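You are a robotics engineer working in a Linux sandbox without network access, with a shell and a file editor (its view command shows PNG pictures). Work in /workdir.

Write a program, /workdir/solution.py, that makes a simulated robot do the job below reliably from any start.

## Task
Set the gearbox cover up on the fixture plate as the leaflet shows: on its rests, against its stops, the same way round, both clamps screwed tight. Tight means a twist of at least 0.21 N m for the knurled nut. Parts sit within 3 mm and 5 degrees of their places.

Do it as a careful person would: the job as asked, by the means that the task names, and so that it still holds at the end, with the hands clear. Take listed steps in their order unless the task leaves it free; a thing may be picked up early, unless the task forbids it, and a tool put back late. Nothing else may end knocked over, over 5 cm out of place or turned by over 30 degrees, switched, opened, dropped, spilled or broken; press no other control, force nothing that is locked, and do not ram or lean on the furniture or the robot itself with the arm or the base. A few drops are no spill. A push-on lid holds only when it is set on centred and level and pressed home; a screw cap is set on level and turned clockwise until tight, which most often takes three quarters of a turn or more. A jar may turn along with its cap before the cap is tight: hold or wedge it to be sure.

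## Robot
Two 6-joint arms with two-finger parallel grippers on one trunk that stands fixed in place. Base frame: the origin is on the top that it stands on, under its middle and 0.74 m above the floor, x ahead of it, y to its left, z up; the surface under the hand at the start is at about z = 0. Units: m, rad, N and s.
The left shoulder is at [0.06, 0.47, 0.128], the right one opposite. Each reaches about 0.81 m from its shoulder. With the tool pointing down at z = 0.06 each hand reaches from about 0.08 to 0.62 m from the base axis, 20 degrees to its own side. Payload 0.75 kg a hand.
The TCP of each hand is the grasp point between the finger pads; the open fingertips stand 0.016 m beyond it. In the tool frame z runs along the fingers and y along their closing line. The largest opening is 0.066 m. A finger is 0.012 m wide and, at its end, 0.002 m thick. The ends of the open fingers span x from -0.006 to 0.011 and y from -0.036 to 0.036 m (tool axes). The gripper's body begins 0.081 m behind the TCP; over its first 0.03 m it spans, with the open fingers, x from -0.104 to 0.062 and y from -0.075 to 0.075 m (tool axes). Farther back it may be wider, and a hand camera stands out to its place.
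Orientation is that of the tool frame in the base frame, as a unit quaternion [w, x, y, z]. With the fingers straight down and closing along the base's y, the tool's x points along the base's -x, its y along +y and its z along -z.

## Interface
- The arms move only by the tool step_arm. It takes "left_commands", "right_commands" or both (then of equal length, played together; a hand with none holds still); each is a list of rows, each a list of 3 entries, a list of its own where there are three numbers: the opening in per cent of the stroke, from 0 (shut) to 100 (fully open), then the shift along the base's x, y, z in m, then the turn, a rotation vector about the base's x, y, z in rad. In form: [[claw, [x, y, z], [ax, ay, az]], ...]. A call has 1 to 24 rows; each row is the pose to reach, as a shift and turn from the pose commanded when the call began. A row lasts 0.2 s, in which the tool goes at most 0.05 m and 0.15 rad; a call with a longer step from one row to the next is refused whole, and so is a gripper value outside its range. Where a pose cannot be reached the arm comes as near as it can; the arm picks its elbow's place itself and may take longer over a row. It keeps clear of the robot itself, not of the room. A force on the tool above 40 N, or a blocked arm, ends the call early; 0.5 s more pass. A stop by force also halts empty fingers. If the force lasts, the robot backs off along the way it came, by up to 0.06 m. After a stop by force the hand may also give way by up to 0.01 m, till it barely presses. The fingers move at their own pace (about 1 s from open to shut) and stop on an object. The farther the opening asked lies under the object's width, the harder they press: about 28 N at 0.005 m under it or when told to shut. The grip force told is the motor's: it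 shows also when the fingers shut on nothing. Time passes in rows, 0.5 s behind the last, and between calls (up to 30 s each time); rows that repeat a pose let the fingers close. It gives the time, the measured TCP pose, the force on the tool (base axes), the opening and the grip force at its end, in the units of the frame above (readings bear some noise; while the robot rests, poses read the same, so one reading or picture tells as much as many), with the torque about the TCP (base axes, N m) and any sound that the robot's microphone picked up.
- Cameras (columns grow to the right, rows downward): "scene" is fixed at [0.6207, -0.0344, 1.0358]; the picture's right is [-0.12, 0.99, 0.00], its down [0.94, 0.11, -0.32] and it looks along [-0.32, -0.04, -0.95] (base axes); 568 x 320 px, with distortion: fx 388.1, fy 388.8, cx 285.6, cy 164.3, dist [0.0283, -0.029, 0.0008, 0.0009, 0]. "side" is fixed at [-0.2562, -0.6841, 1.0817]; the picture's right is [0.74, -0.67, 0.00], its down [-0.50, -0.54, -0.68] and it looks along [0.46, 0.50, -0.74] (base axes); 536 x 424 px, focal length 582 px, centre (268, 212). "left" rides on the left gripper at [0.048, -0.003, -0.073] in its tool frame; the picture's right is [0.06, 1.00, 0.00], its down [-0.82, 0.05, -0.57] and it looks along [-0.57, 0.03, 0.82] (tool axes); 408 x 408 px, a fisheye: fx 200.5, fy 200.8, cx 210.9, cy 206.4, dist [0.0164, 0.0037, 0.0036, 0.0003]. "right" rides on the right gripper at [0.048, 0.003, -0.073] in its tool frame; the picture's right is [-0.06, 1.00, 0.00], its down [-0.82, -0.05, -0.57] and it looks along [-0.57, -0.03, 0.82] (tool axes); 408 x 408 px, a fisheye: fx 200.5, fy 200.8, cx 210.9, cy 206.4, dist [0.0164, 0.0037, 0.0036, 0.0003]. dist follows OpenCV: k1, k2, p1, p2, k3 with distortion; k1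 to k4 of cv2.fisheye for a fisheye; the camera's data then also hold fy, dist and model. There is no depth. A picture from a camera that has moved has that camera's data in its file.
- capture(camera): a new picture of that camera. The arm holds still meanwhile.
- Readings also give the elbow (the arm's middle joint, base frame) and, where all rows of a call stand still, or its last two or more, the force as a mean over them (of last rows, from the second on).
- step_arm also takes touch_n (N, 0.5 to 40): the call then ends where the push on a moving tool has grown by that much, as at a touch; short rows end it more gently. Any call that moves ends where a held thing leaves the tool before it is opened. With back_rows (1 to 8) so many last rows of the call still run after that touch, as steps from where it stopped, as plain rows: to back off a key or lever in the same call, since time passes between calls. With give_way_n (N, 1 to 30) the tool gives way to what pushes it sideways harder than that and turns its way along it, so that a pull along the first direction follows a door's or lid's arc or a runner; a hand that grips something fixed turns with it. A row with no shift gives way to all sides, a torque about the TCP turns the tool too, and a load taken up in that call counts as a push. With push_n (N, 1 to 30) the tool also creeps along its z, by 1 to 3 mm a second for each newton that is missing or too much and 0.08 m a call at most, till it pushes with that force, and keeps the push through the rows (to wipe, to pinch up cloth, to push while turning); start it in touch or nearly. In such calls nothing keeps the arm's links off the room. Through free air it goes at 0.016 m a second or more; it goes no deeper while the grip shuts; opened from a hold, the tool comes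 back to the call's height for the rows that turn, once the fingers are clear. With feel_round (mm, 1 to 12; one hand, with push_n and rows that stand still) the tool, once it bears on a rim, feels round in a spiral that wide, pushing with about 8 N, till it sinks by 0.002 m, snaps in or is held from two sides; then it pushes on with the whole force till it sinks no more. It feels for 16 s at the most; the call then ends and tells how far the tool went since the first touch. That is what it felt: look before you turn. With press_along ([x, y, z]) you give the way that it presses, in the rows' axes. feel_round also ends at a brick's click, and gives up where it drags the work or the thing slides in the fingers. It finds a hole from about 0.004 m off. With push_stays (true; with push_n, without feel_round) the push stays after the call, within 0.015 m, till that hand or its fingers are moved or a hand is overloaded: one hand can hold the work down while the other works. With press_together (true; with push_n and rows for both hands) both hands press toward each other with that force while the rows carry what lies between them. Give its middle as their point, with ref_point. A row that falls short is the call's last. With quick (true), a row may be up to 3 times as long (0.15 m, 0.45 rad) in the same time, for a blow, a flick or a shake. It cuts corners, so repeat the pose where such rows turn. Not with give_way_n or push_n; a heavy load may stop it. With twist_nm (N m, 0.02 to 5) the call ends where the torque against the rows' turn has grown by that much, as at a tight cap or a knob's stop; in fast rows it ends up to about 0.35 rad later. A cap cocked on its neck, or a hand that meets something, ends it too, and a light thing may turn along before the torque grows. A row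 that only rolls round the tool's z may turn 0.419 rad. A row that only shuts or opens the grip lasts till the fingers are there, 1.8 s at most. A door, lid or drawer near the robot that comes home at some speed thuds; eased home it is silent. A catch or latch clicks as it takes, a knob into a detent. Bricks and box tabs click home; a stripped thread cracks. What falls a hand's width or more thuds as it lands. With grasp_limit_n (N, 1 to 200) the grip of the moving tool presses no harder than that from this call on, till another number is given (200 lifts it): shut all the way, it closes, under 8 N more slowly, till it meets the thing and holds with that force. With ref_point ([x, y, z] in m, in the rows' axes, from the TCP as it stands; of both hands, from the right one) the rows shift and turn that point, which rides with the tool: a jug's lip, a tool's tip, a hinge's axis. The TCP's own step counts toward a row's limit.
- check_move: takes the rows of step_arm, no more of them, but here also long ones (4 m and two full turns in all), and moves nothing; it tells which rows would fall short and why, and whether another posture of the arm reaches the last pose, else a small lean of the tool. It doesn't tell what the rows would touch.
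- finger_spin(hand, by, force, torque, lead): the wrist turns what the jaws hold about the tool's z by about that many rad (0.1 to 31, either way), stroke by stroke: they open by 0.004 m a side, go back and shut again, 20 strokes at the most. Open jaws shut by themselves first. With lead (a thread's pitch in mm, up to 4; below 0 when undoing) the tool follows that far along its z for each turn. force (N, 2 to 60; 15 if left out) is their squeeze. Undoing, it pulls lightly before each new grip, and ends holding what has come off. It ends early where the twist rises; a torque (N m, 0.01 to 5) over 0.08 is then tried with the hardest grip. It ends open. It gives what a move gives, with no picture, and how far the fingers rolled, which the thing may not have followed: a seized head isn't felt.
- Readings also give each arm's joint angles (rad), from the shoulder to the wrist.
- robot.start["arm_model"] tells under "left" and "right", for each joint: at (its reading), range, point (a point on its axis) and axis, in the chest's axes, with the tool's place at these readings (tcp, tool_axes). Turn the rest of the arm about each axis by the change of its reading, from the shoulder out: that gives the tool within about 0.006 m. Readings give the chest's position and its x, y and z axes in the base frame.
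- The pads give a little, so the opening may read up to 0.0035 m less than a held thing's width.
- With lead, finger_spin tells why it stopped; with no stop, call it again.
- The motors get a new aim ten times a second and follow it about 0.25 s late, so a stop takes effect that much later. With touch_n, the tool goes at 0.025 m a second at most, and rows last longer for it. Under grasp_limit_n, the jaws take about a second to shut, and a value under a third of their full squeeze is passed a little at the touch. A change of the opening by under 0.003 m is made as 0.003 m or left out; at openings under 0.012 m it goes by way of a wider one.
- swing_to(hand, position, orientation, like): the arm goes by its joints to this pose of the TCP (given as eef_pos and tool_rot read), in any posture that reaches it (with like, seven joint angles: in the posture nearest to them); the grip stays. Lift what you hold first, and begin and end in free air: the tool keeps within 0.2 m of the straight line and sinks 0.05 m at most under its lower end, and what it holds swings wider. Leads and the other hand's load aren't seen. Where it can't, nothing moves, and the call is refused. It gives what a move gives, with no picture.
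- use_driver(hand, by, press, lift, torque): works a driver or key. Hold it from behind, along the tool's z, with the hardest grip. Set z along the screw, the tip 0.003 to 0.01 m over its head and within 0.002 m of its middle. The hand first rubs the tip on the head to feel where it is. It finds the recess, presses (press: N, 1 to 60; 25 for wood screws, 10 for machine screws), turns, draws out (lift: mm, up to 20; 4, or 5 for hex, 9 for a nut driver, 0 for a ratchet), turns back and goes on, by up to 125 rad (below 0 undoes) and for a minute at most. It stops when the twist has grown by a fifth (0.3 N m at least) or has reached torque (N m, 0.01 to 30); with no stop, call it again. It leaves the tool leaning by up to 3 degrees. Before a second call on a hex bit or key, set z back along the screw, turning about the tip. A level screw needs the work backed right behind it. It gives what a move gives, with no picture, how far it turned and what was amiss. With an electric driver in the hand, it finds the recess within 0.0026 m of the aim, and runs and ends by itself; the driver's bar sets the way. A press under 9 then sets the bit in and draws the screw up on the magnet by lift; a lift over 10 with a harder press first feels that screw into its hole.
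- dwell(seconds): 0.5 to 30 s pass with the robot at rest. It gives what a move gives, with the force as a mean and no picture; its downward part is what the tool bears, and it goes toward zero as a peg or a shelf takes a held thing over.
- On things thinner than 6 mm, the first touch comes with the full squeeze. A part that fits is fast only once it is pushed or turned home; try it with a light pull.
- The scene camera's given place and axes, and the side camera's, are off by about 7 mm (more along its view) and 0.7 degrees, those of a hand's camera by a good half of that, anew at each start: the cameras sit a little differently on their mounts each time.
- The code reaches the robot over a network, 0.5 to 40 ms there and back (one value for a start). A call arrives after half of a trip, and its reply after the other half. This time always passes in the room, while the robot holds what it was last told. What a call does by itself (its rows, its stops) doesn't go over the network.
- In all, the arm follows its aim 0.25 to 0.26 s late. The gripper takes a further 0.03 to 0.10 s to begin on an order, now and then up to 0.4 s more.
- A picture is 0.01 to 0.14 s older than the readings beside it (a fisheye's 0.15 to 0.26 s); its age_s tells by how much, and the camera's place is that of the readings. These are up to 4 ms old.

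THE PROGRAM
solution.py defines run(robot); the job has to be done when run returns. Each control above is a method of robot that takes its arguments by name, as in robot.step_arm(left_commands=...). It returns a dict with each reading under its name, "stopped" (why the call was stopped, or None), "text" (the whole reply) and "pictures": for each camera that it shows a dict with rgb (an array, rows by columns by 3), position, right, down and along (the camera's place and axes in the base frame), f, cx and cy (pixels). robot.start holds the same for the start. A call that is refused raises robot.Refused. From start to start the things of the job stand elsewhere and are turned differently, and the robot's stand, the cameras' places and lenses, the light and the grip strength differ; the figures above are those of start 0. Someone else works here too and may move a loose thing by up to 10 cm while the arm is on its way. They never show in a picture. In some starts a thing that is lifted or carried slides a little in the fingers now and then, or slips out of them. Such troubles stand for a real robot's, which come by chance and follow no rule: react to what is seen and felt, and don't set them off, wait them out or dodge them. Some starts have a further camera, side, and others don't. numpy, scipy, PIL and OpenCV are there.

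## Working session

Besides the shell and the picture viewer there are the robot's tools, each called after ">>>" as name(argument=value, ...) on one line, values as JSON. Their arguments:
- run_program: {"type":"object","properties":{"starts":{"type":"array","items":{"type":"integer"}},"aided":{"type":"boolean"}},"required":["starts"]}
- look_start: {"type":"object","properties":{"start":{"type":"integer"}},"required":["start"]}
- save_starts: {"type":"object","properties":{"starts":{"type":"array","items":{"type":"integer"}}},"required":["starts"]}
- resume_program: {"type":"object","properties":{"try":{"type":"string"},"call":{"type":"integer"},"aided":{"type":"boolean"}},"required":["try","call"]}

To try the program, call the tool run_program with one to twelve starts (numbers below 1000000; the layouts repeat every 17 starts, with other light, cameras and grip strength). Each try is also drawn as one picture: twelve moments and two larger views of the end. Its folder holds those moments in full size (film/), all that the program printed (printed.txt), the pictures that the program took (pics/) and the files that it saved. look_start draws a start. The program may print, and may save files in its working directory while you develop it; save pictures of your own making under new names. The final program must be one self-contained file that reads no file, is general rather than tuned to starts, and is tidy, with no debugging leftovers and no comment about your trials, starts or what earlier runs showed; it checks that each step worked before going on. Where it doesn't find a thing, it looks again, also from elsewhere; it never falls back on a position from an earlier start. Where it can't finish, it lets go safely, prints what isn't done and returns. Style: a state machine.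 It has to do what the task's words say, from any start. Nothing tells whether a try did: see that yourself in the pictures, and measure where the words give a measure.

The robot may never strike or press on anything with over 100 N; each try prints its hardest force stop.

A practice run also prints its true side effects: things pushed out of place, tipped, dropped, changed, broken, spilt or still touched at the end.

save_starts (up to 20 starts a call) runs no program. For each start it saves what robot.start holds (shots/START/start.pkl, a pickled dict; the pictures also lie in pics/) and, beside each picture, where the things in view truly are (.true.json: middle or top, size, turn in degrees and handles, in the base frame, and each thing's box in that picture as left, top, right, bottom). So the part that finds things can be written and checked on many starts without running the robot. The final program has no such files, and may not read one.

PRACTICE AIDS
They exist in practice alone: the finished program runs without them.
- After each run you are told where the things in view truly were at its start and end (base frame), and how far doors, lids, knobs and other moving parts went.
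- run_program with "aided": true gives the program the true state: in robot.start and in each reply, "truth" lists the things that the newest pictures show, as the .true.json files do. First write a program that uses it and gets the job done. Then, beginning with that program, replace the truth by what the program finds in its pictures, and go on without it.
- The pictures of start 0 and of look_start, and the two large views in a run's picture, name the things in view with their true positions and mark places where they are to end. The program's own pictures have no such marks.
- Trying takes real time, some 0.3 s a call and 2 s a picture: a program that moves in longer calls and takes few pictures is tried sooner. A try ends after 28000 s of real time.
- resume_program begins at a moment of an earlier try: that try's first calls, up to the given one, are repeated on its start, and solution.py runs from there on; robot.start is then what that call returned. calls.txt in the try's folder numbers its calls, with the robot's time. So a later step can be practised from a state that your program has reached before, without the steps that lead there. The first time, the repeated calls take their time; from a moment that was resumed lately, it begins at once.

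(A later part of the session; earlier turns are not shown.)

View /workdir/v/a.png

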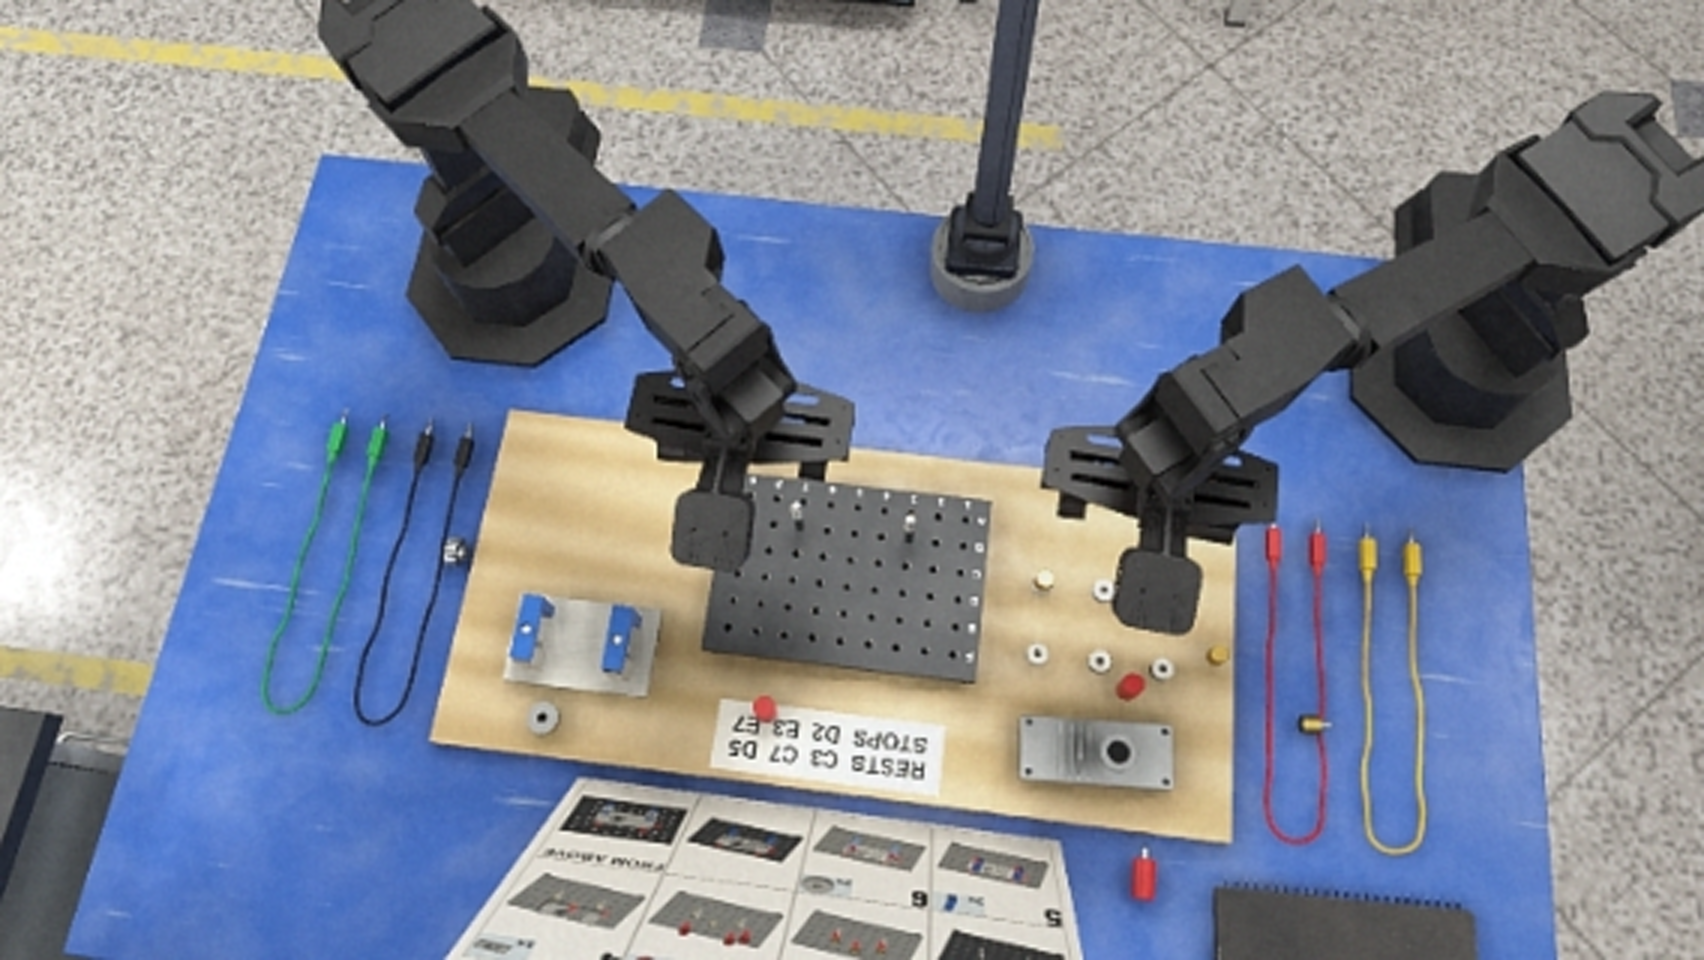

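View /workdir/v/b.png

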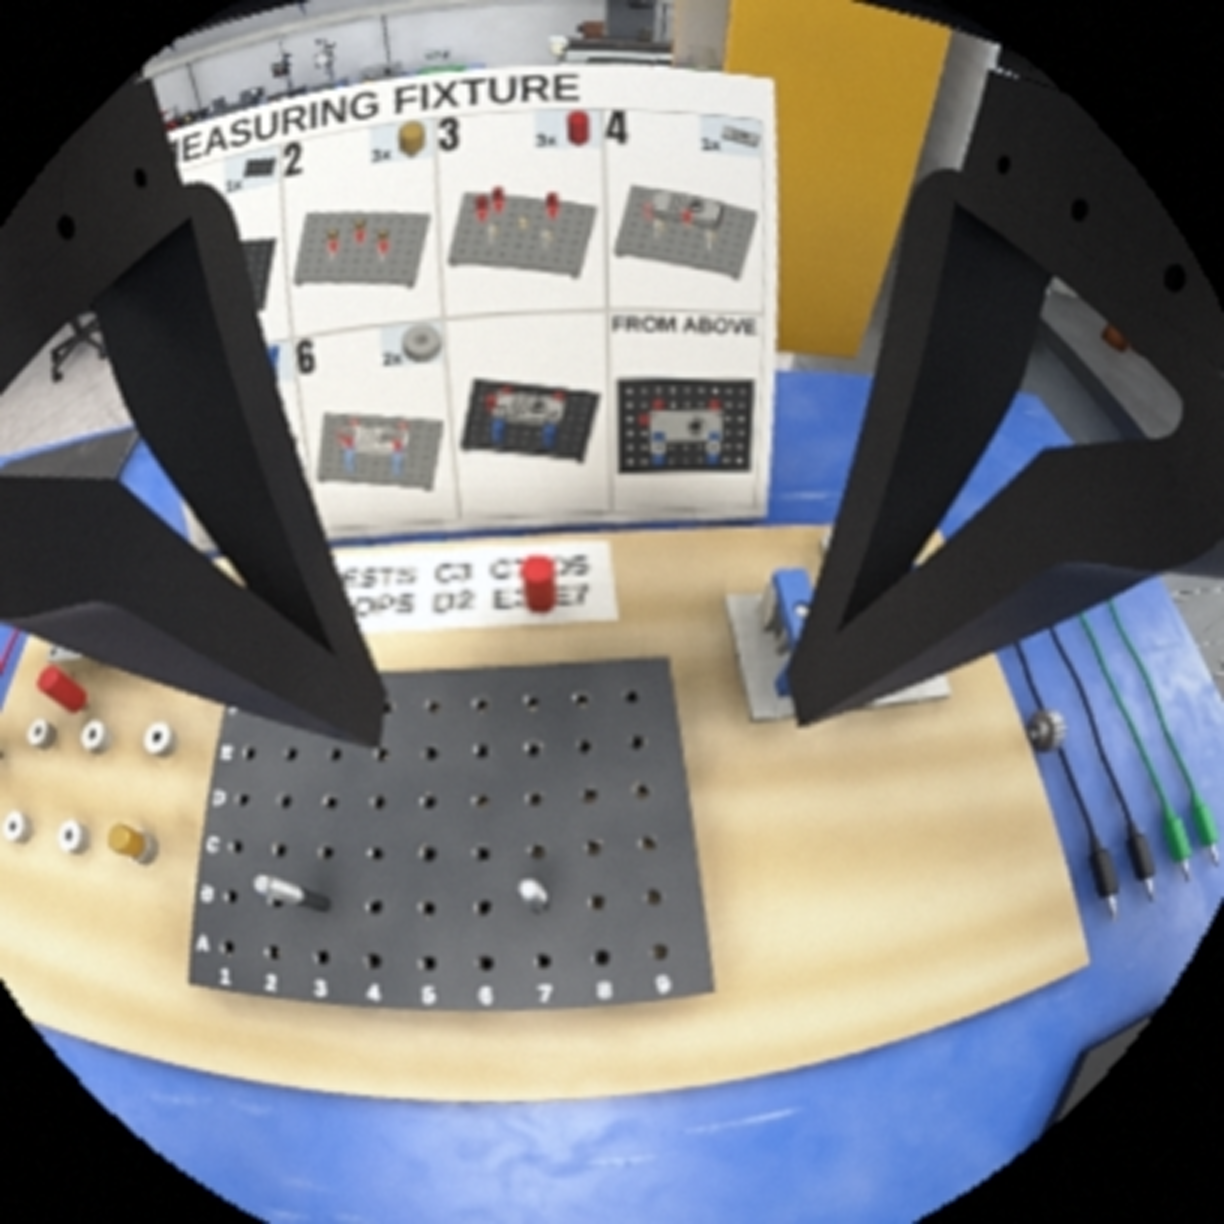

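View /workdir/v/d.png

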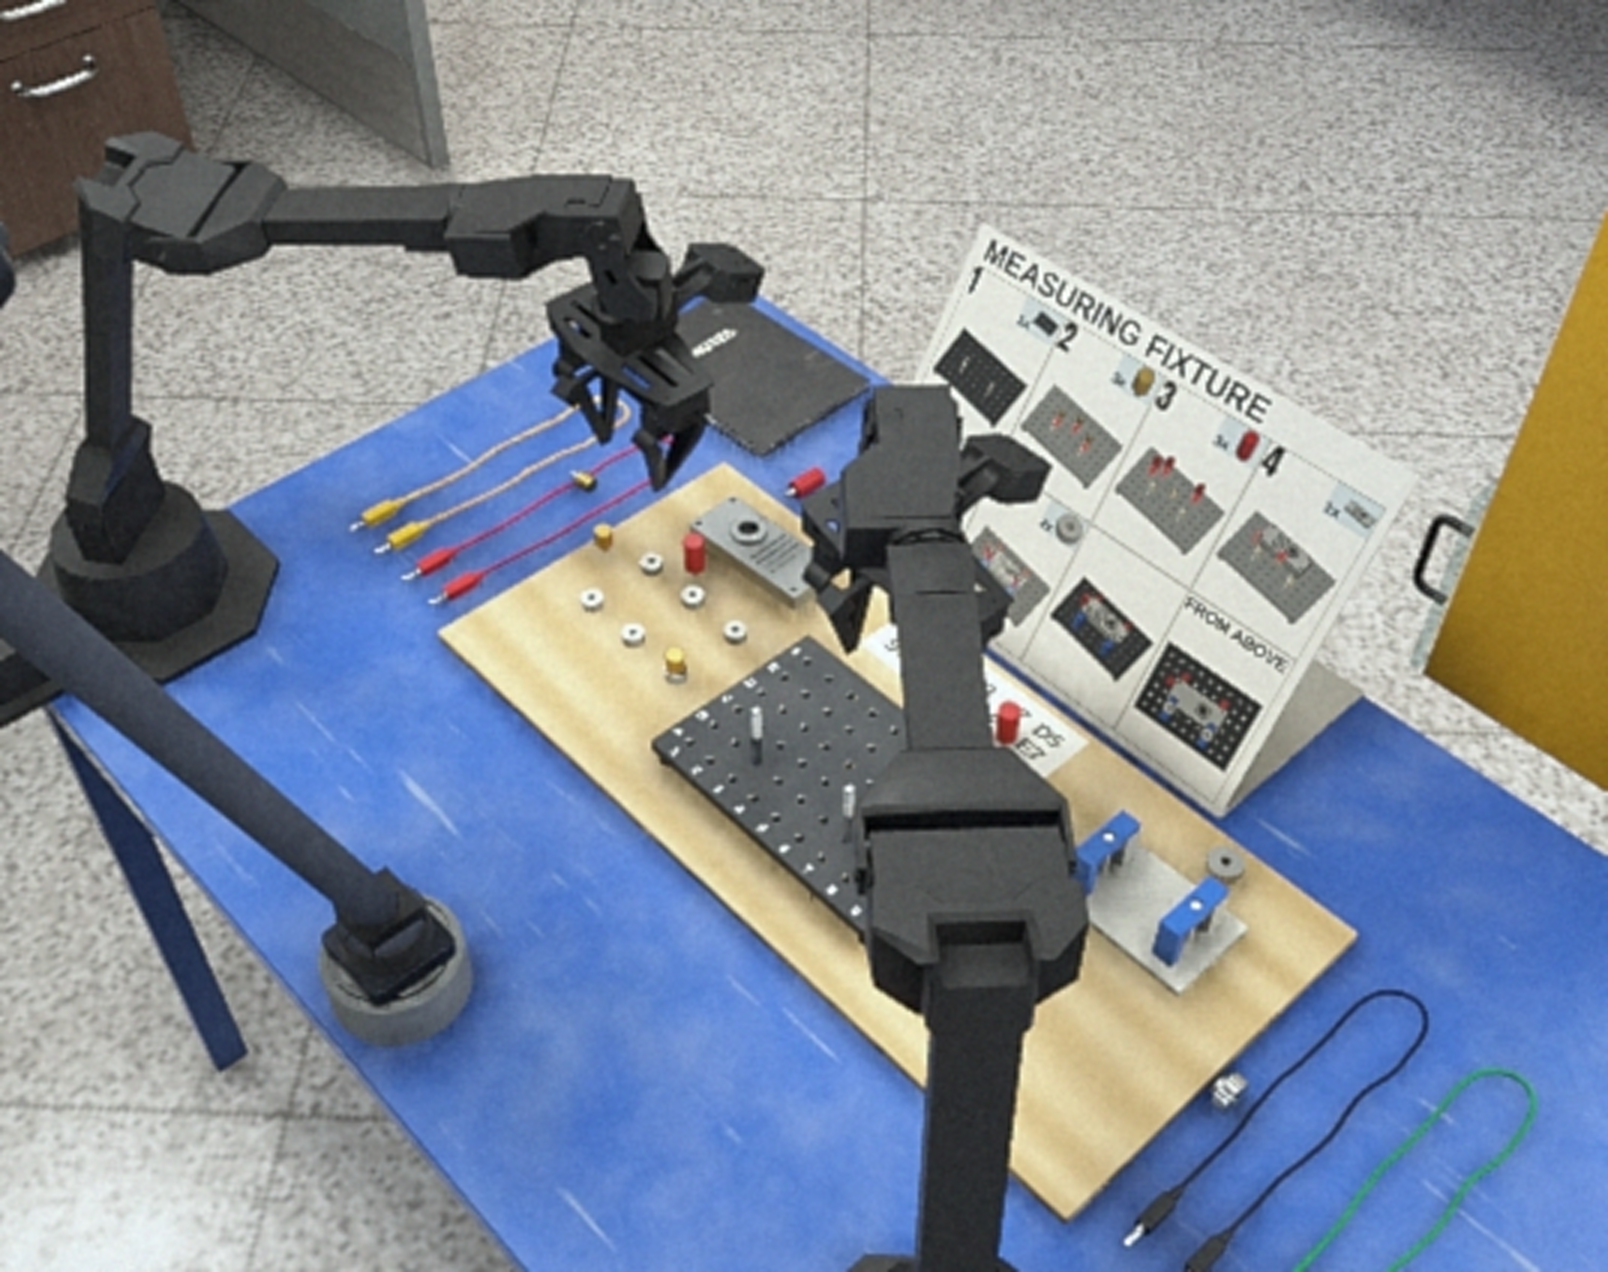

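```bash
cd /workdir; python3 - <<'E'
import cv2,numpy as np,glob,json
for g in range(5):
    ims=[]
    for s in range(g*4+1,min(17,g*4+5)):
        im=cv2.imread(f'shots/{s}/pics/000_scene.png')
        print(s,im.shape)
        im=cv2.resize(im,(994,560),interpolation=cv2.INTER_CUBIC)
        cv2.putText(im,str(s),(10,30),0,1,(0,0,255),2)
        ims.append(im)
    if not ims: break
    cv2.imwrite(f'v/g{g}.png',np.vstack([np.hstack(ims[:2]),np.hstack(ims[2:])]))
for s in range(17):
    th={}
    print('---',s)
    t=json.load(open(f'shots/{s}/pics/000_scene.true.json'))['things']
    for x in t:
        if 'size' in x: print('  ',x['name'],x['centre'],x['size'],x['yaw'],x['tilt'],x['foot_top_z'])
        else: print('  ',x['name'])
E
```

```text
1 (320, 568, 3)
2 (320, 568, 3)
3 (320, 568, 3)
4 (320, 568, 3)
5 (320, 568, 3)
6 (320, 568, 3)
7 (320, 568, 3)
8 (320, 568, 3)
9 (320, 568, 3)
10 (320, 568, 3)
11 (320, 568, 3)
12 (320, 568, 3)
13 (320, 568, 3)
14 (320, 568, 3)
15 (320, 568, 3)
16 (320, 568, 3)
--- 0
   fixture plate [0.342, -0.09, 0.054] [0.244, 0.168, 0.083] -90.0 0 [0.012, 0.095]
   rest button [0.327, 0.085, 0.026] [0.016, 0.016, 0.026] -90.0 0 [0.013, 0.039]
   rest button [0.422, 0.331, 0.008] [0.016, 0.016, 0.026] 5.0 90 [-0.002, 0.017]
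   rest button [0.376, 0.24, 0.025] [0.016, 0.016, 0.026] -126.0 0 [0.012, 0.038]
   stop post [0.473, -0.146, 0.033] [0.019, 0.019, 0.042] 104.0 0 [0.012, 0.054]
   stop post [0.415, 0.164, 0.033] [0.019, 0.019, 0.042] -68.0 0 [0.012, 0.054]
   stop post [0.564, 0.188, 0.009] [0.019, 0.019, 0.042] 89.0 90 [-0.002, 0.021]
   cast gearbox cover [0.472, 0.14, 0.025] [0.13, 0.055, 0.026] 93.0 0 [0.012, 0.038]
   heel clamp [0.43, -0.28, 0.041] [0.018, 0.056, 0.042] -90.0 0 [0.02, 0.062]
   heel clamp [0.43, -0.36, 0.041] [0.018, 0.056, 0.042] -90.0 0 [0.02, 0.062]
   knurled nut [0.501, -0.34, 0.02] [0.028, 0.028, 0.015] 93.0 0 [0.012, 0.027]
   knurled nut [0.359, -0.454, 0.013] [0.028, 0.028, 0.015] 177.0 90 [-0.005, 0.031]
   measuring fixture kit board [0.372, -0.09, 0.012] [0.7, 0.32, 0.023] -90.0 0 [0.0, 0.023]
   clamp holder [0.432, -0.32, 0.036] [0.13, 0.08, 0.048] -90.0 0 [0.012, 0.06]
   red banana plug [0.252, 0.295, 0.006] [0.012, 0.012, 0.046] -90.0 90 [0.0, 0.012]
   red test lead
--- 1
   fixture plate [0.342, -0.04, 0.054] [0.244, 0.168, 0.083] -90.0 0 [0.012, 0.095]
   rest button [0.378, 0.213, 0.02] [0.016, 0.016, 0.026] -22.0 90 [0.009, 0.031]
   rest button [0.327, 0.19, 0.026] [0.016, 0.016, 0.026] -90.0 0 [0.013, 0.039]
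   rest button [0.327, 0.16, 0.025] [0.016, 0.016, 0.026] -76.0 0 [0.012, 0.038]
   stop post [0.457, -0.033, 0.033] [0.019, 0.019, 0.042] 34.0 0 [0.012, 0.054]
   stop post [0.342, 0.233, 0.033] [0.019, 0.019, 0.042] 41.0 0 [0.012, 0.054]
   stop post [0.404, 0.307, 0.033] [0.019, 0.019, 0.042] 70.0 0 [0.012, 0.054]
   cast gearbox cover [0.472, 0.19, 0.025] [0.13, 0.055, 0.026] 93.0 0 [0.012, 0.038]
   heel clamp [0.43, -0.23, 0.041] [0.018, 0.056, 0.042] -90.0 0 [0.02, 0.062]
   heel clamp [0.43, -0.31, 0.041] [0.018, 0.056, 0.042] -90.0 0 [0.02, 0.062]
   knurled nut [0.322, -0.32, 0.02] [0.028, 0.028, 0.015] -11.0 0 [0.012, 0.027]
   knurled nut [0.392, -0.379, 0.02] [0.028, 0.028, 0.015] -27.0 0 [0.012, 0.027]
   measuring fixture kit board [0.372, -0.04, 0.012] [0.7, 0.32, 0.023] -90.0 0 [0.0, 0.023]
   red banana plug [0.252, 0.345, 0.006] [0.012, 0.012, 0.046] -90.0 90 [0.0, 0.012]
   red banana plug [0.252, 0.385, 0.006] [0.012, 0.012, 0.046] -90.0 90 [0.0, 0.012]
   red test lead
--- 2
   fixture plate [0.292, -0.09, 0.054] [0.244, 0.168, 0.083] -90.0 0 [0.012, 0.095]
   rest button [0.31, 0.208, 0.02] [0.016, 0.016, 0.026] 66.0 90 [0.009, 0.031]
   rest button [0.294, 0.243, 0.025] [0.016, 0.016, 0.026] 81.0 0 [0.012, 0.038]
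   rest button [0.373, 0.253, 0.025] [0.016, 0.016, 0.026] 48.0 0 [0.012, 0.038]
   stop post [0.43, -0.048, 0.033] [0.019, 0.019, 0.042] 140.0 0 [0.012, 0.054]
   stop post [0.449, 0.24, 0.033] [0.019, 0.019, 0.042] -163.0 0 [0.012, 0.054]
   stop post [0.515, 0.199, 0.009] [0.019, 0.019, 0.042] 90.0 90 [-0.002, 0.021]
   cast gearbox cover [0.422, 0.14, 0.025] [0.13, 0.055, 0.026] 93.0 0 [0.012, 0.038]
   heel clamp [0.38, -0.28, 0.041] [0.018, 0.056, 0.042] -90.0 0 [0.02, 0.062]
   heel clamp [0.38, -0.36, 0.041] [0.018, 0.056, 0.042] -90.0 0 [0.02, 0.062]
   knurled nut [0.291, -0.397, 0.02] [0.028, 0.028, 0.015] 130.0 0 [0.012, 0.027]
   knurled nut [0.359, -0.456, 0.013] [0.028, 0.028, 0.015] 32.0 90 [-0.005, 0.031]
   measuring fixture kit board [0.322, -0.09, 0.012] [0.7, 0.32, 0.023] -90.0 0 [0.0, 0.023]
   clamp holder [0.382, -0.32, 0.036] [0.13, 0.08, 0.048] -90.0 0 [0.012, 0.06]
   leaflet [0.589, -0.05, 0.133] [0.42, 0.193, 0.265] -90.0 0 [0.0, 0.265]
   red banana plug [0.202, 0.295, 0.006] [0.012, 0.012, 0.046] -90.0 90 [0.0, 0.012]
--- 3
   fixture plate [0.292, -0.09, 0.054] [0.244, 0.168, 0.083] -90.0 0 [0.012, 0.095]
   rest button [0.243, 0.211, 0.02] [0.016, 0.016, 0.026] -110.0 90 [0.009, 0.031]
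   rest button [0.268, 0.05, 0.02] [0.016, 0.016, 0.026] -23.0 90 [0.01, 0.029]
   rest button [0.476, 0.215, 0.025] [0.016, 0.016, 0.026] 165.0 0 [0.012, 0.038]
   stop post [0.328, 0.101, 0.021] [0.019, 0.019, 0.042] 154.0 90 [0.008, 0.035]
   stop post [0.389, 0.285, 0.012] [0.019, 0.019, 0.042] -14.0 75 [-0.006, 0.03]
   stop post [0.305, 0.188, 0.033] [0.019, 0.019, 0.042] 38.0 0 [0.012, 0.054]
   cast gearbox cover [0.422, 0.14, 0.025] [0.13, 0.055, 0.026] 93.0 0 [0.012, 0.038]
   heel clamp [0.38, -0.28, 0.041] [0.018, 0.056, 0.042] -90.0 0 [0.02, 0.062]
   heel clamp [0.38, -0.36, 0.041] [0.018, 0.056, 0.042] -90.0 0 [0.02, 0.062]
   knurled nut [0.272, -0.245, 0.02] [0.028, 0.028, 0.015] 22.0 0 [0.012, 0.027]
   knurled nut [0.363, -0.454, 0.013] [0.028, 0.028, 0.015] -2.0 90 [-0.005, 0.031]
   measuring fixture kit board [0.322, -0.09, 0.012] [0.7, 0.32, 0.023] -90.0 0 [0.0, 0.023]
   clamp holder [0.382, -0.32, 0.036] [0.13, 0.08, 0.048] -90.0 0 [0.012, 0.06]
   leaflet [0.589, -0.05, 0.133] [0.42, 0.193, 0.265] -90.0 0 [0.0, 0.265]
   red test lead
--- 4
   fixture plate [0.394, -0.042, 0.054] [0.244, 0.168, 0.083] -73.0 0 [0.012, 0.095]
   rest button [0.35, 0.239, 0.025] [0.016, 0.016, 0.026] -103.0 0 [0.012, 0.038]
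   rest button [0.433, 0.292, 0.025] [0.016, 0.016, 0.026] -87.0 0 [0.012, 0.038]
   rest button [0.308, 0.217, 0.02] [0.016, 0.016, 0.026] -159.0 90 [0.009, 0.031]
   stop post [0.362, 0.138, 0.033] [0.019, 0.019, 0.042] -84.0 0 [0.012, 0.054]
   stop post [0.47, 0.309, 0.033] [0.019, 0.019, 0.042] -139.0 0 [0.012, 0.054]
   stop post [0.525, 0.246, 0.033] [0.019, 0.019, 0.042] -96.0 0 [0.012, 0.054]
   cast gearbox cover [0.472, 0.19, 0.025] [0.13, 0.055, 0.026] 93.0 0 [0.012, 0.038]
   heel clamp [0.43, -0.23, 0.041] [0.018, 0.056, 0.042] -90.0 0 [0.02, 0.062]
   heel clamp [0.43, -0.31, 0.041] [0.018, 0.056, 0.042] -90.0 0 [0.02, 0.062]
   knurled nut [0.322, -0.23, 0.02] [0.028, 0.028, 0.015] -90.0 0 [0.012, 0.027]
   knurled nut [0.351, -0.317, 0.02] [0.028, 0.028, 0.015] 147.0 0 [0.012, 0.027]
   measuring fixture kit board [0.372, -0.04, 0.012] [0.7, 0.32, 0.023] -90.0 0 [0.0, 0.023]
   clamp holder [0.432, -0.27, 0.036] [0.13, 0.08, 0.048] -90.0 0 [0.012, 0.06]
   red banana plug [0.252, 0.345, 0.006] [0.012, 0.012, 0.046] -90.0 90 [0.0, 0.012]
   leaflet [0.645, -0.048, 0.133] [0.42, 0.193, 0.265] -90.0 0 [0.0, 0.265]
--- 5
   fixture plate [0.374, -0.04, 0.054] [0.244, 0.168, 0.083] -14.0 0 [0.012, 0.095]
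   rest button [0.412, 0.211, 0.025] [0.016, 0.016, 0.026] -161.0 0 [0.012, 0.038]
   rest button [0.359, 0.187, 0.025] [0.016, 0.016, 0.026] -78.0 0 [0.012, 0.038]
   rest button [0.327, 0.245, 0.026] [0.016, 0.016, 0.026] -90.0 0 [0.013, 0.039]
   stop post [0.363, 0.121, 0.021] [0.019, 0.019, 0.042] -112.0 90 [0.01, 0.033]
   stop post [0.456, 0.301, 0.033] [0.019, 0.019, 0.042] 75.0 0 [0.012, 0.054]
   stop post [0.402, 0.295, 0.033] [0.019, 0.019, 0.042] -37.0 0 [0.012, 0.054]
   cast gearbox cover [0.472, 0.19, 0.025] [0.13, 0.055, 0.026] 93.0 0 [0.012, 0.038]
   heel clamp [0.43, -0.23, 0.041] [0.018, 0.056, 0.042] -90.0 0 [0.02, 0.062]
   heel clamp [0.43, -0.31, 0.041] [0.018, 0.056, 0.042] -90.0 0 [0.02, 0.062]
   knurled nut [0.509, -0.349, 0.02] [0.028, 0.028, 0.015] 139.0 0 [0.012, 0.027]
   knurled nut [0.349, -0.342, 0.02] [0.028, 0.028, 0.015] -107.0 0 [0.012, 0.027]
   measuring fixture kit board [0.372, -0.04, 0.012] [0.7, 0.32, 0.023] -90.0 0 [0.0, 0.023]
   clamp holder [0.432, -0.27, 0.036] [0.13, 0.08, 0.048] -90.0 0 [0.012, 0.06]
   red banana plug [0.252, 0.345, 0.006] [0.012, 0.012, 0.046] -90.0 90 [0.0, 0.012]
   red banana plug [0.252, 0.385, 0.006] [0.012, 0.012, 0.046] -90.0 90 [0.0, 0.012]
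--- 6
   fixture plate [0.375, -0.067, 0.054] [0.244, 0.168, 0.083] -23.0 0 [0.012, 0.095]
   rest button [0.375, 0.164, 0.02] [0.016, 0.016, 0.026] 157.0 90 [0.009, 0.031]
   rest button [0.385, 0.248, 0.025] [0.016, 0.016, 0.026] 117.0 0 [0.012, 0.038]
   rest button [0.47, 0.252, 0.025] [0.016, 0.016, 0.026] -160.0 0 [0.012, 0.038]
   stop post [0.363, 0.076, 0.021] [0.019, 0.019, 0.042] -41.0 90 [0.008, 0.035]
   stop post [0.427, 0.241, 0.033] [0.019, 0.019, 0.042] -100.0 0 [0.012, 0.054]
   stop post [0.351, 0.227, 0.021] [0.019, 0.019, 0.042] 145.0 90 [0.01, 0.033]
   cast gearbox cover [0.472, 0.14, 0.025] [0.13, 0.055, 0.026] 93.0 0 [0.012, 0.038]
   heel clamp [0.43, -0.28, 0.041] [0.018, 0.056, 0.042] -90.0 0 [0.02, 0.062]
   heel clamp [0.43, -0.36, 0.041] [0.018, 0.056, 0.042] -90.0 0 [0.02, 0.062]
   knurled nut [0.322, -0.28, 0.02] [0.028, 0.028, 0.015] -90.0 0 [0.012, 0.027]
   knurled nut [0.353, -0.344, 0.02] [0.028, 0.028, 0.015] 156.0 0 [0.012, 0.027]
   measuring fixture kit board [0.372, -0.09, 0.012] [0.7, 0.32, 0.023] -90.0 0 [0.0, 0.023]
   red banana plug [0.252, 0.295, 0.006] [0.012, 0.012, 0.046] -90.0 90 [0.0, 0.012]
   red test lead
   red banana plug [0.252, 0.335, 0.006] [0.012, 0.012, 0.046] -90.0 90 [0.0, 0.012]
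--- 7
   fixture plate [0.336, -0.098, 0.054] [0.244, 0.168, 0.083] -2.0 0 [0.012, 0.095]
   rest button [0.304, 0.18, 0.025] [0.016, 0.016, 0.026] 178.0 0 [0.012, 0.038]
   rest button [0.277, 0.14, 0.026] [0.016, 0.016, 0.026] -90.0 0 [0.013, 0.039]
   rest button [0.37, 0.235, 0.025] [0.016, 0.016, 0.026] 48.0 0 [0.012, 0.038]
   stop post [0.334, 0.022, 0.033] [0.019, 0.019, 0.042] 61.0 0 [0.012, 0.054]
   stop post [0.41, 0.252, 0.033] [0.019, 0.019, 0.042] 25.0 0 [0.012, 0.054]
   stop post [0.309, 0.213, 0.033] [0.019, 0.019, 0.042] 105.0 0 [0.012, 0.054]
   cast gearbox cover [0.422, 0.14, 0.025] [0.13, 0.055, 0.026] 93.0 0 [0.012, 0.038]
   heel clamp [0.38, -0.28, 0.041] [0.018, 0.056, 0.042] -90.0 0 [0.02, 0.062]
   heel clamp [0.38, -0.36, 0.041] [0.018, 0.056, 0.042] -90.0 0 [0.02, 0.062]
   knurled nut [0.381, -0.425, 0.02] [0.028, 0.028, 0.015] 8.0 0 [0.012, 0.027]
   knurled nut [0.466, -0.351, 0.02] [0.028, 0.028, 0.015] 97.0 0 [0.012, 0.027]
   measuring fixture kit board [0.322, -0.09, 0.012] [0.7, 0.32, 0.023] -90.0 0 [0.0, 0.023]
   clamp holder [0.382, -0.32, 0.036] [0.13, 0.08, 0.048] -90.0 0 [0.012, 0.06]
   red test lead
   red banana plug [0.202, 0.295, 0.006] [0.012, 0.012, 0.046] -90.0 90 [0.0, 0.012]
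--- 8
   fixture plate [0.342, -0.04, 0.054] [0.244, 0.168, 0.083] -90.0 0 [0.012, 0.095]
   rest button [0.37, 0.185, 0.025] [0.016, 0.016, 0.026] -76.0 0 [0.012, 0.038]
   rest button [0.343, 0.233, 0.025] [0.016, 0.016, 0.026] -68.0 0 [0.012, 0.038]
   rest button [0.459, 0.299, 0.025] [0.016, 0.016, 0.026] -159.0 0 [0.012, 0.038]
   stop post [0.479, 0.077, 0.033] [0.019, 0.019, 0.042] -36.0 0 [0.012, 0.054]
   stop post [0.398, 0.28, 0.033] [0.019, 0.019, 0.042] 103.0 0 [0.012, 0.054]
   stop post [0.333, 0.17, 0.033] [0.019, 0.019, 0.042] 23.0 0 [0.012, 0.054]
   cast gearbox cover [0.472, 0.19, 0.025] [0.13, 0.055, 0.026] 93.0 0 [0.012, 0.038]
   heel clamp [0.43, -0.23, 0.041] [0.018, 0.056, 0.042] -90.0 0 [0.02, 0.062]
   heel clamp [0.43, -0.31, 0.041] [0.018, 0.056, 0.042] -90.0 0 [0.02, 0.062]
   knurled nut [0.351, -0.264, 0.02] [0.028, 0.028, 0.015] 149.0 0 [0.012, 0.027]
   knurled nut [0.406, -0.4, 0.012] [0.028, 0.028, 0.015] -65.0 53 [-0.007, 0.031]
   measuring fixture kit board [0.372, -0.04, 0.012] [0.7, 0.32, 0.023] -90.0 0 [0.0, 0.023]
   clamp holder [0.432, -0.27, 0.036] [0.13, 0.08, 0.048] -90.0 0 [0.012, 0.06]
   red banana plug [0.252, 0.345, 0.006] [0.012, 0.012, 0.046] -90.0 90 [0.0, 0.012]
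   red test lead
--- 9
   fixture plate [0.342, -0.04, 0.054] [0.244, 0.168, 0.083] -90.0 0 [0.012, 0.095]
   rest button [0.334, 0.158, 0.02] [0.016, 0.016, 0.026] -163.0 90 [0.009, 0.031]
   rest button [0.476, 0.283, 0.025] [0.016, 0.016, 0.026] -48.0 0 [0.012, 0.038]
   rest button [0.604, 0.251, 0.008] [0.016, 0.016, 0.026] -122.0 90 [-0.003, 0.019]
   stop post [0.477, -0.061, 0.033] [0.019, 0.019, 0.042] -21.0 0 [0.012, 0.054]
   stop post [0.322, 0.223, 0.033] [0.019, 0.019, 0.042] 75.0 0 [0.012, 0.054]
   stop post [0.433, 0.321, 0.021] [0.019, 0.019, 0.042] -156.0 0 [0.0, 0.042]
   cast gearbox cover [0.472, 0.19, 0.025] [0.13, 0.055, 0.026] 93.0 0 [0.012, 0.038]
   heel clamp [0.43, -0.23, 0.041] [0.018, 0.056, 0.042] -90.0 0 [0.02, 0.062]
   heel clamp [0.43, -0.31, 0.041] [0.018, 0.056, 0.042] -90.0 0 [0.02, 0.062]
   knurled nut [0.391, -0.399, 0.013] [0.028, 0.028, 0.015] 89.0 56 [-0.003, 0.029]
   knurled nut [0.356, -0.307, 0.02] [0.028, 0.028, 0.015] -42.0 0 [0.012, 0.027]
   measuring fixture kit board [0.372, -0.04, 0.012] [0.7, 0.32, 0.023] -90.0 0 [0.0, 0.023]
   clamp holder [0.432, -0.27, 0.036] [0.13, 0.08, 0.048] -90.0 0 [0.012, 0.06]
   red banana plug [0.252, 0.345, 0.006] [0.012, 0.012, 0.046] -90.0 90 [0.0, 0.012]
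   red test lead
--- 10
   fixture plate [0.342, -0.09, 0.054] [0.244, 0.168, 0.083] -90.0 0 [0.012, 0.095]
   rest button [0.405, 0.207, 0.025] [0.016, 0.016, 0.026] -116.0 0 [0.012, 0.038]
   rest button [0.363, 0.162, 0.025] [0.016, 0.016, 0.026] -72.0 0 [0.012, 0.038]
   rest button [0.384, 0.269, 0.013] [0.016, 0.016, 0.026] 164.0 0 [0.0, 0.026]
   stop post [0.497, -0.076, 0.033] [0.019, 0.019, 0.042] 44.0 0 [0.012, 0.054]
   stop post [0.322, 0.216, 0.033] [0.019, 0.019, 0.042] -121.0 0 [0.012, 0.054]
   stop post [0.484, 0.245, 0.033] [0.019, 0.019, 0.042] 143.0 0 [0.012, 0.054]
   cast gearbox cover [0.472, 0.14, 0.025] [0.13, 0.055, 0.026] 93.0 0 [0.012, 0.038]
   heel clamp [0.43, -0.28, 0.041] [0.018, 0.056, 0.042] -90.0 0 [0.02, 0.062]
   heel clamp [0.43, -0.36, 0.041] [0.018, 0.056, 0.042] -90.0 0 [0.02, 0.062]
   knurled nut [0.45, -0.449, 0.013] [0.028, 0.028, 0.015] 121.0 62 [-0.007, 0.032]
   knurled nut [0.363, -0.455, 0.013] [0.028, 0.028, 0.015] -5.0 90 [-0.005, 0.031]
   measuring fixture kit board [0.372, -0.09, 0.012] [0.7, 0.32, 0.023] -90.0 0 [0.0, 0.023]
   clamp holder [0.432, -0.32, 0.036] [0.13, 0.08, 0.048] -90.0 0 [0.012, 0.06]
   red banana plug [0.252, 0.295, 0.006] [0.012, 0.012, 0.046] -90.0 90 [0.0, 0.012]
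   leaflet [0.644, -0.034, 0.133] [0.42, 0.193, 0.265] -90.0 0 [0.0, 0.265]
--- 11
   fixture plate [0.292, -0.09, 0.054] [0.244, 0.168, 0.083] -90.0 0 [0.012, 0.095]
   rest button [0.291, 0.231, 0.025] [0.016, 0.016, 0.026] 27.0 0 [0.012, 0.038]
   rest button [0.308, 0.157, 0.025] [0.016, 0.016, 0.026] 111.0 0 [0.012, 0.038]
   rest button [0.375, 0.313, 0.013] [0.016, 0.016, 0.026] -177.0 180 [0.0, 0.026]
   stop post [0.283, -0.239, 0.033] [0.019, 0.019, 0.042] 31.0 0 [0.012, 0.054]
   stop post [0.409, 0.248, 0.033] [0.019, 0.019, 0.042] 97.0 0 [0.012, 0.054]
   stop post [0.317, 0.195, 0.033] [0.019, 0.019, 0.042] 3.0 0 [0.012, 0.054]
   cast gearbox cover [0.422, 0.14, 0.025] [0.13, 0.055, 0.026] 93.0 0 [0.012, 0.038]
   heel clamp [0.38, -0.28, 0.041] [0.018, 0.056, 0.042] -90.0 0 [0.02, 0.062]
   heel clamp [0.38, -0.36, 0.041] [0.018, 0.056, 0.042] -90.0 0 [0.02, 0.062]
   knurled nut [0.297, -0.39, 0.02] [0.028, 0.028, 0.015] -30.0 0 [0.012, 0.027]
   knurled nut [0.401, -0.414, 0.02] [0.028, 0.028, 0.015] -93.0 0 [0.012, 0.027]
   measuring fixture kit board [0.322, -0.09, 0.012] [0.7, 0.32, 0.023] -90.0 0 [0.0, 0.023]
   clamp holder [0.382, -0.32, 0.036] [0.13, 0.08, 0.048] -90.0 0 [0.012, 0.06]
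   red test lead
   red banana plug [0.202, 0.295, 0.006] [0.012, 0.012, 0.046] -90.0 90 [0.0, 0.012]
--- 12
   fixture plate [0.342, -0.09, 0.054] [0.244, 0.168, 0.083] -90.0 0 [0.012, 0.095]
   rest button [0.439, 0.272, 0.013] [0.016, 0.016, 0.026] -69.0 0 [0.0, 0.026]
   rest button [0.373, 0.254, 0.025] [0.016, 0.016, 0.026] -127.0 0 [0.012, 0.038]
   rest button [0.593, 0.203, 0.013] [0.016, 0.016, 0.026] 83.0 180 [0.0, 0.026]
   stop post [0.345, 0.129, 0.022] [0.019, 0.019, 0.042] -59.0 90 [0.009, 0.034]
   stop post [0.39, 0.215, 0.033] [0.019, 0.019, 0.042] -9.0 0 [0.012, 0.054]
   stop post [0.335, 0.241, 0.033] [0.019, 0.019, 0.042] -124.0 0 [0.012, 0.054]
   cast gearbox cover [0.472, 0.14, 0.025] [0.13, 0.055, 0.026] 93.0 0 [0.012, 0.038]
   heel clamp [0.43, -0.28, 0.041] [0.018, 0.056, 0.042] -90.0 0 [0.02, 0.062]
   heel clamp [0.43, -0.36, 0.041] [0.018, 0.056, 0.042] -90.0 0 [0.02, 0.062]
   knurled nut [0.321, -0.306, 0.02] [0.028, 0.028, 0.015] -95.0 0 [0.012, 0.027]
   knurled nut [0.504, -0.403, 0.02] [0.028, 0.028, 0.015] 83.0 0 [0.012, 0.027]
   measuring fixture kit board [0.372, -0.09, 0.012] [0.7, 0.32, 0.023] -90.0 0 [0.0, 0.023]
   red banana plug [0.252, 0.295, 0.006] [0.012, 0.012, 0.046] -90.0 90 [0.0, 0.012]
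   red test lead
   clamp holder [0.432, -0.32, 0.036] [0.13, 0.08, 0.048] -90.0 0 [0.012, 0.06]
--- 13
   fixture plate [0.29, -0.103, 0.054] [0.244, 0.168, 0.083] -173.0 0 [0.012, 0.095]
   rest button [0.324, 0.178, 0.025] [0.016, 0.016, 0.026] 45.0 0 [0.012, 0.038]
   rest button [0.296, 0.232, 0.025] [0.016, 0.016, 0.026] 97.0 0 [0.012, 0.038]
   rest button [0.277, 0.195, 0.026] [0.016, 0.016, 0.026] -90.0 0 [0.013, 0.039]
   stop post [0.437, 0.019, 0.033] [0.019, 0.019, 0.042] 168.0 0 [0.012, 0.054]
   stop post [0.26, 0.182, 0.021] [0.019, 0.019, 0.042] 22.0 90 [0.01, 0.033]
   stop post [0.349, 0.218, 0.033] [0.019, 0.019, 0.042] 75.0 0 [0.012, 0.054]
   cast gearbox cover [0.422, 0.14, 0.025] [0.13, 0.055, 0.026] 93.0 0 [0.012, 0.038]
   heel clamp [0.38, -0.28, 0.041] [0.018, 0.056, 0.042] -90.0 0 [0.02, 0.062]
   heel clamp [0.38, -0.36, 0.041] [0.018, 0.056, 0.042] -90.0 0 [0.02, 0.062]
   knurled nut [0.272, -0.28, 0.02] [0.028, 0.028, 0.015] -90.0 0 [0.012, 0.027]
   knurled nut [0.463, -0.335, 0.02] [0.028, 0.028, 0.015] -157.0 0 [0.012, 0.027]
   measuring fixture kit board [0.322, -0.09, 0.012] [0.7, 0.32, 0.023] -90.0 0 [0.0, 0.023]
   clamp holder [0.382, -0.32, 0.036] [0.13, 0.08, 0.048] -90.0 0 [0.012, 0.06]
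   leaflet [0.594, -0.025, 0.133] [0.42, 0.193, 0.265] -90.0 0 [0.0, 0.265]
   red test lead
--- 14
   fixture plate [0.292, -0.09, 0.054] [0.244, 0.168, 0.083] -90.0 0 [0.012, 0.095]
   rest button [0.296, 0.147, 0.025] [0.016, 0.016, 0.026] 101.0 0 [0.012, 0.038]
   rest button [0.428, 0.251, 0.025] [0.016, 0.016, 0.026] -62.0 0 [0.012, 0.038]
   rest button [0.327, 0.228, 0.025] [0.016, 0.016, 0.026] 7.0 0 [0.012, 0.038]
   stop post [0.404, -0.169, 0.033] [0.019, 0.019, 0.042] 131.0 0 [0.012, 0.054]
   stop post [0.492, 0.202, 0.021] [0.019, 0.019, 0.042] 34.0 0 [0.0, 0.042]
   stop post [0.304, 0.181, 0.033] [0.019, 0.019, 0.042] -103.0 0 [0.012, 0.054]
   cast gearbox cover [0.422, 0.14, 0.025] [0.13, 0.055, 0.026] 93.0 0 [0.012, 0.038]
   heel clamp [0.38, -0.28, 0.041] [0.018, 0.056, 0.042] -90.0 0 [0.02, 0.062]
   heel clamp [0.38, -0.36, 0.041] [0.018, 0.056, 0.042] -90.0 0 [0.02, 0.062]
   knurled nut [0.347, -0.449, 0.012] [0.028, 0.028, 0.015] -57.0 57 [-0.007, 0.032]
   knurled nut [0.31, -0.338, 0.02] [0.028, 0.028, 0.015] -77.0 0 [0.012, 0.027]
   measuring fixture kit board [0.322, -0.09, 0.012] [0.7, 0.32, 0.023] -90.0 0 [0.0, 0.023]
   clamp holder [0.382, -0.32, 0.036] [0.13, 0.08, 0.048] -90.0 0 [0.012, 0.06]
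   red test lead
   red banana plug [0.202, 0.295, 0.006] [0.012, 0.012, 0.046] -90.0 90 [0.0, 0.012]
--- 15
   fixture plate [0.342, -0.09, 0.054] [0.244, 0.168, 0.083] -90.0 0 [0.012, 0.095]
   rest button [0.328, 0.213, 0.025] [0.016, 0.016, 0.026] 76.0 0 [0.012, 0.038]
   rest button [0.41, 0.16, 0.025] [0.016, 0.016, 0.026] -136.0 0 [0.012, 0.038]
   rest button [0.497, 0.238, 0.025] [0.016, 0.016, 0.026] 122.0 0 [0.012, 0.038]
   stop post [0.455, -0.057, 0.033] [0.019, 0.019, 0.042] 6.0 0 [0.012, 0.054]
   stop post [0.381, 0.244, 0.033] [0.019, 0.019, 0.042] 140.0 0 [0.012, 0.054]
   stop post [0.42, 0.257, 0.033] [0.019, 0.019, 0.042] 161.0 0 [0.012, 0.054]
   cast gearbox cover [0.472, 0.14, 0.025] [0.13, 0.055, 0.026] 93.0 0 [0.012, 0.038]
   heel clamp [0.43, -0.28, 0.041] [0.018, 0.056, 0.042] -90.0 0 [0.02, 0.062]
   heel clamp [0.43, -0.36, 0.041] [0.018, 0.056, 0.042] -90.0 0 [0.02, 0.062]
   knurled nut [0.325, -0.375, 0.02] [0.028, 0.028, 0.015] -104.0 0 [0.012, 0.027]
   knurled nut [0.385, -0.427, 0.02] [0.028, 0.028, 0.015] -126.0 0 [0.012, 0.027]
   measuring fixture kit board [0.372, -0.09, 0.012] [0.7, 0.32, 0.023] -90.0 0 [0.0, 0.023]
   red banana plug [0.252, 0.295, 0.006] [0.012, 0.012, 0.046] -90.0 90 [0.0, 0.012]
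   red test lead
   red banana plug [0.252, 0.335, 0.006] [0.012, 0.012, 0.046] -90.0 90 [0.0, 0.012]
--- 16
   fixture plate [0.292, -0.09, 0.054] [0.244, 0.168, 0.083] -90.0 0 [0.012, 0.095]
   rest button [0.269, 0.1, 0.025] [0.016, 0.016, 0.026] 8.0 0 [0.012, 0.038]
   rest button [0.446, 0.243, 0.025] [0.016, 0.016, 0.026] -155.0 0 [0.012, 0.038]
   rest button [0.299, 0.244, 0.025] [0.016, 0.016, 0.026] -62.0 0 [0.012, 0.038]
   stop post [0.448, -0.129, 0.033] [0.019, 0.019, 0.042] 155.0 0 [0.012, 0.054]
   stop post [0.363, 0.169, 0.022] [0.019, 0.019, 0.042] 111.0 90 [0.009, 0.035]
   stop post [0.315, 0.157, 0.021] [0.019, 0.019, 0.042] 114.0 90 [0.01, 0.033]
   cast gearbox cover [0.422, 0.14, 0.025] [0.13, 0.055, 0.026] 93.0 0 [0.012, 0.038]
   heel clamp [0.38, -0.28, 0.041] [0.018, 0.056, 0.042] -90.0 0 [0.02, 0.062]
   heel clamp [0.38, -0.36, 0.041] [0.018, 0.056, 0.042] -90.0 0 [0.02, 0.062]
   knurled nut [0.272, -0.28, 0.02] [0.028, 0.028, 0.015] -90.0 0 [0.012, 0.027]
   knurled nut [0.275, -0.449, 0.013] [0.028, 0.028, 0.015] 1.0 57 [-0.004, 0.03]
   measuring fixture kit board [0.322, -0.09, 0.012] [0.7, 0.32, 0.023] -90.0 0 [0.0, 0.023]
   clamp holder [0.382, -0.32, 0.036] [0.13, 0.08, 0.048] -90.0 0 [0.012, 0.06]
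   leaflet [0.589, -0.05, 0.133] [0.42, 0.193, 0.265] -90.0 0 [0.0, 0.265]
   red test lead
```

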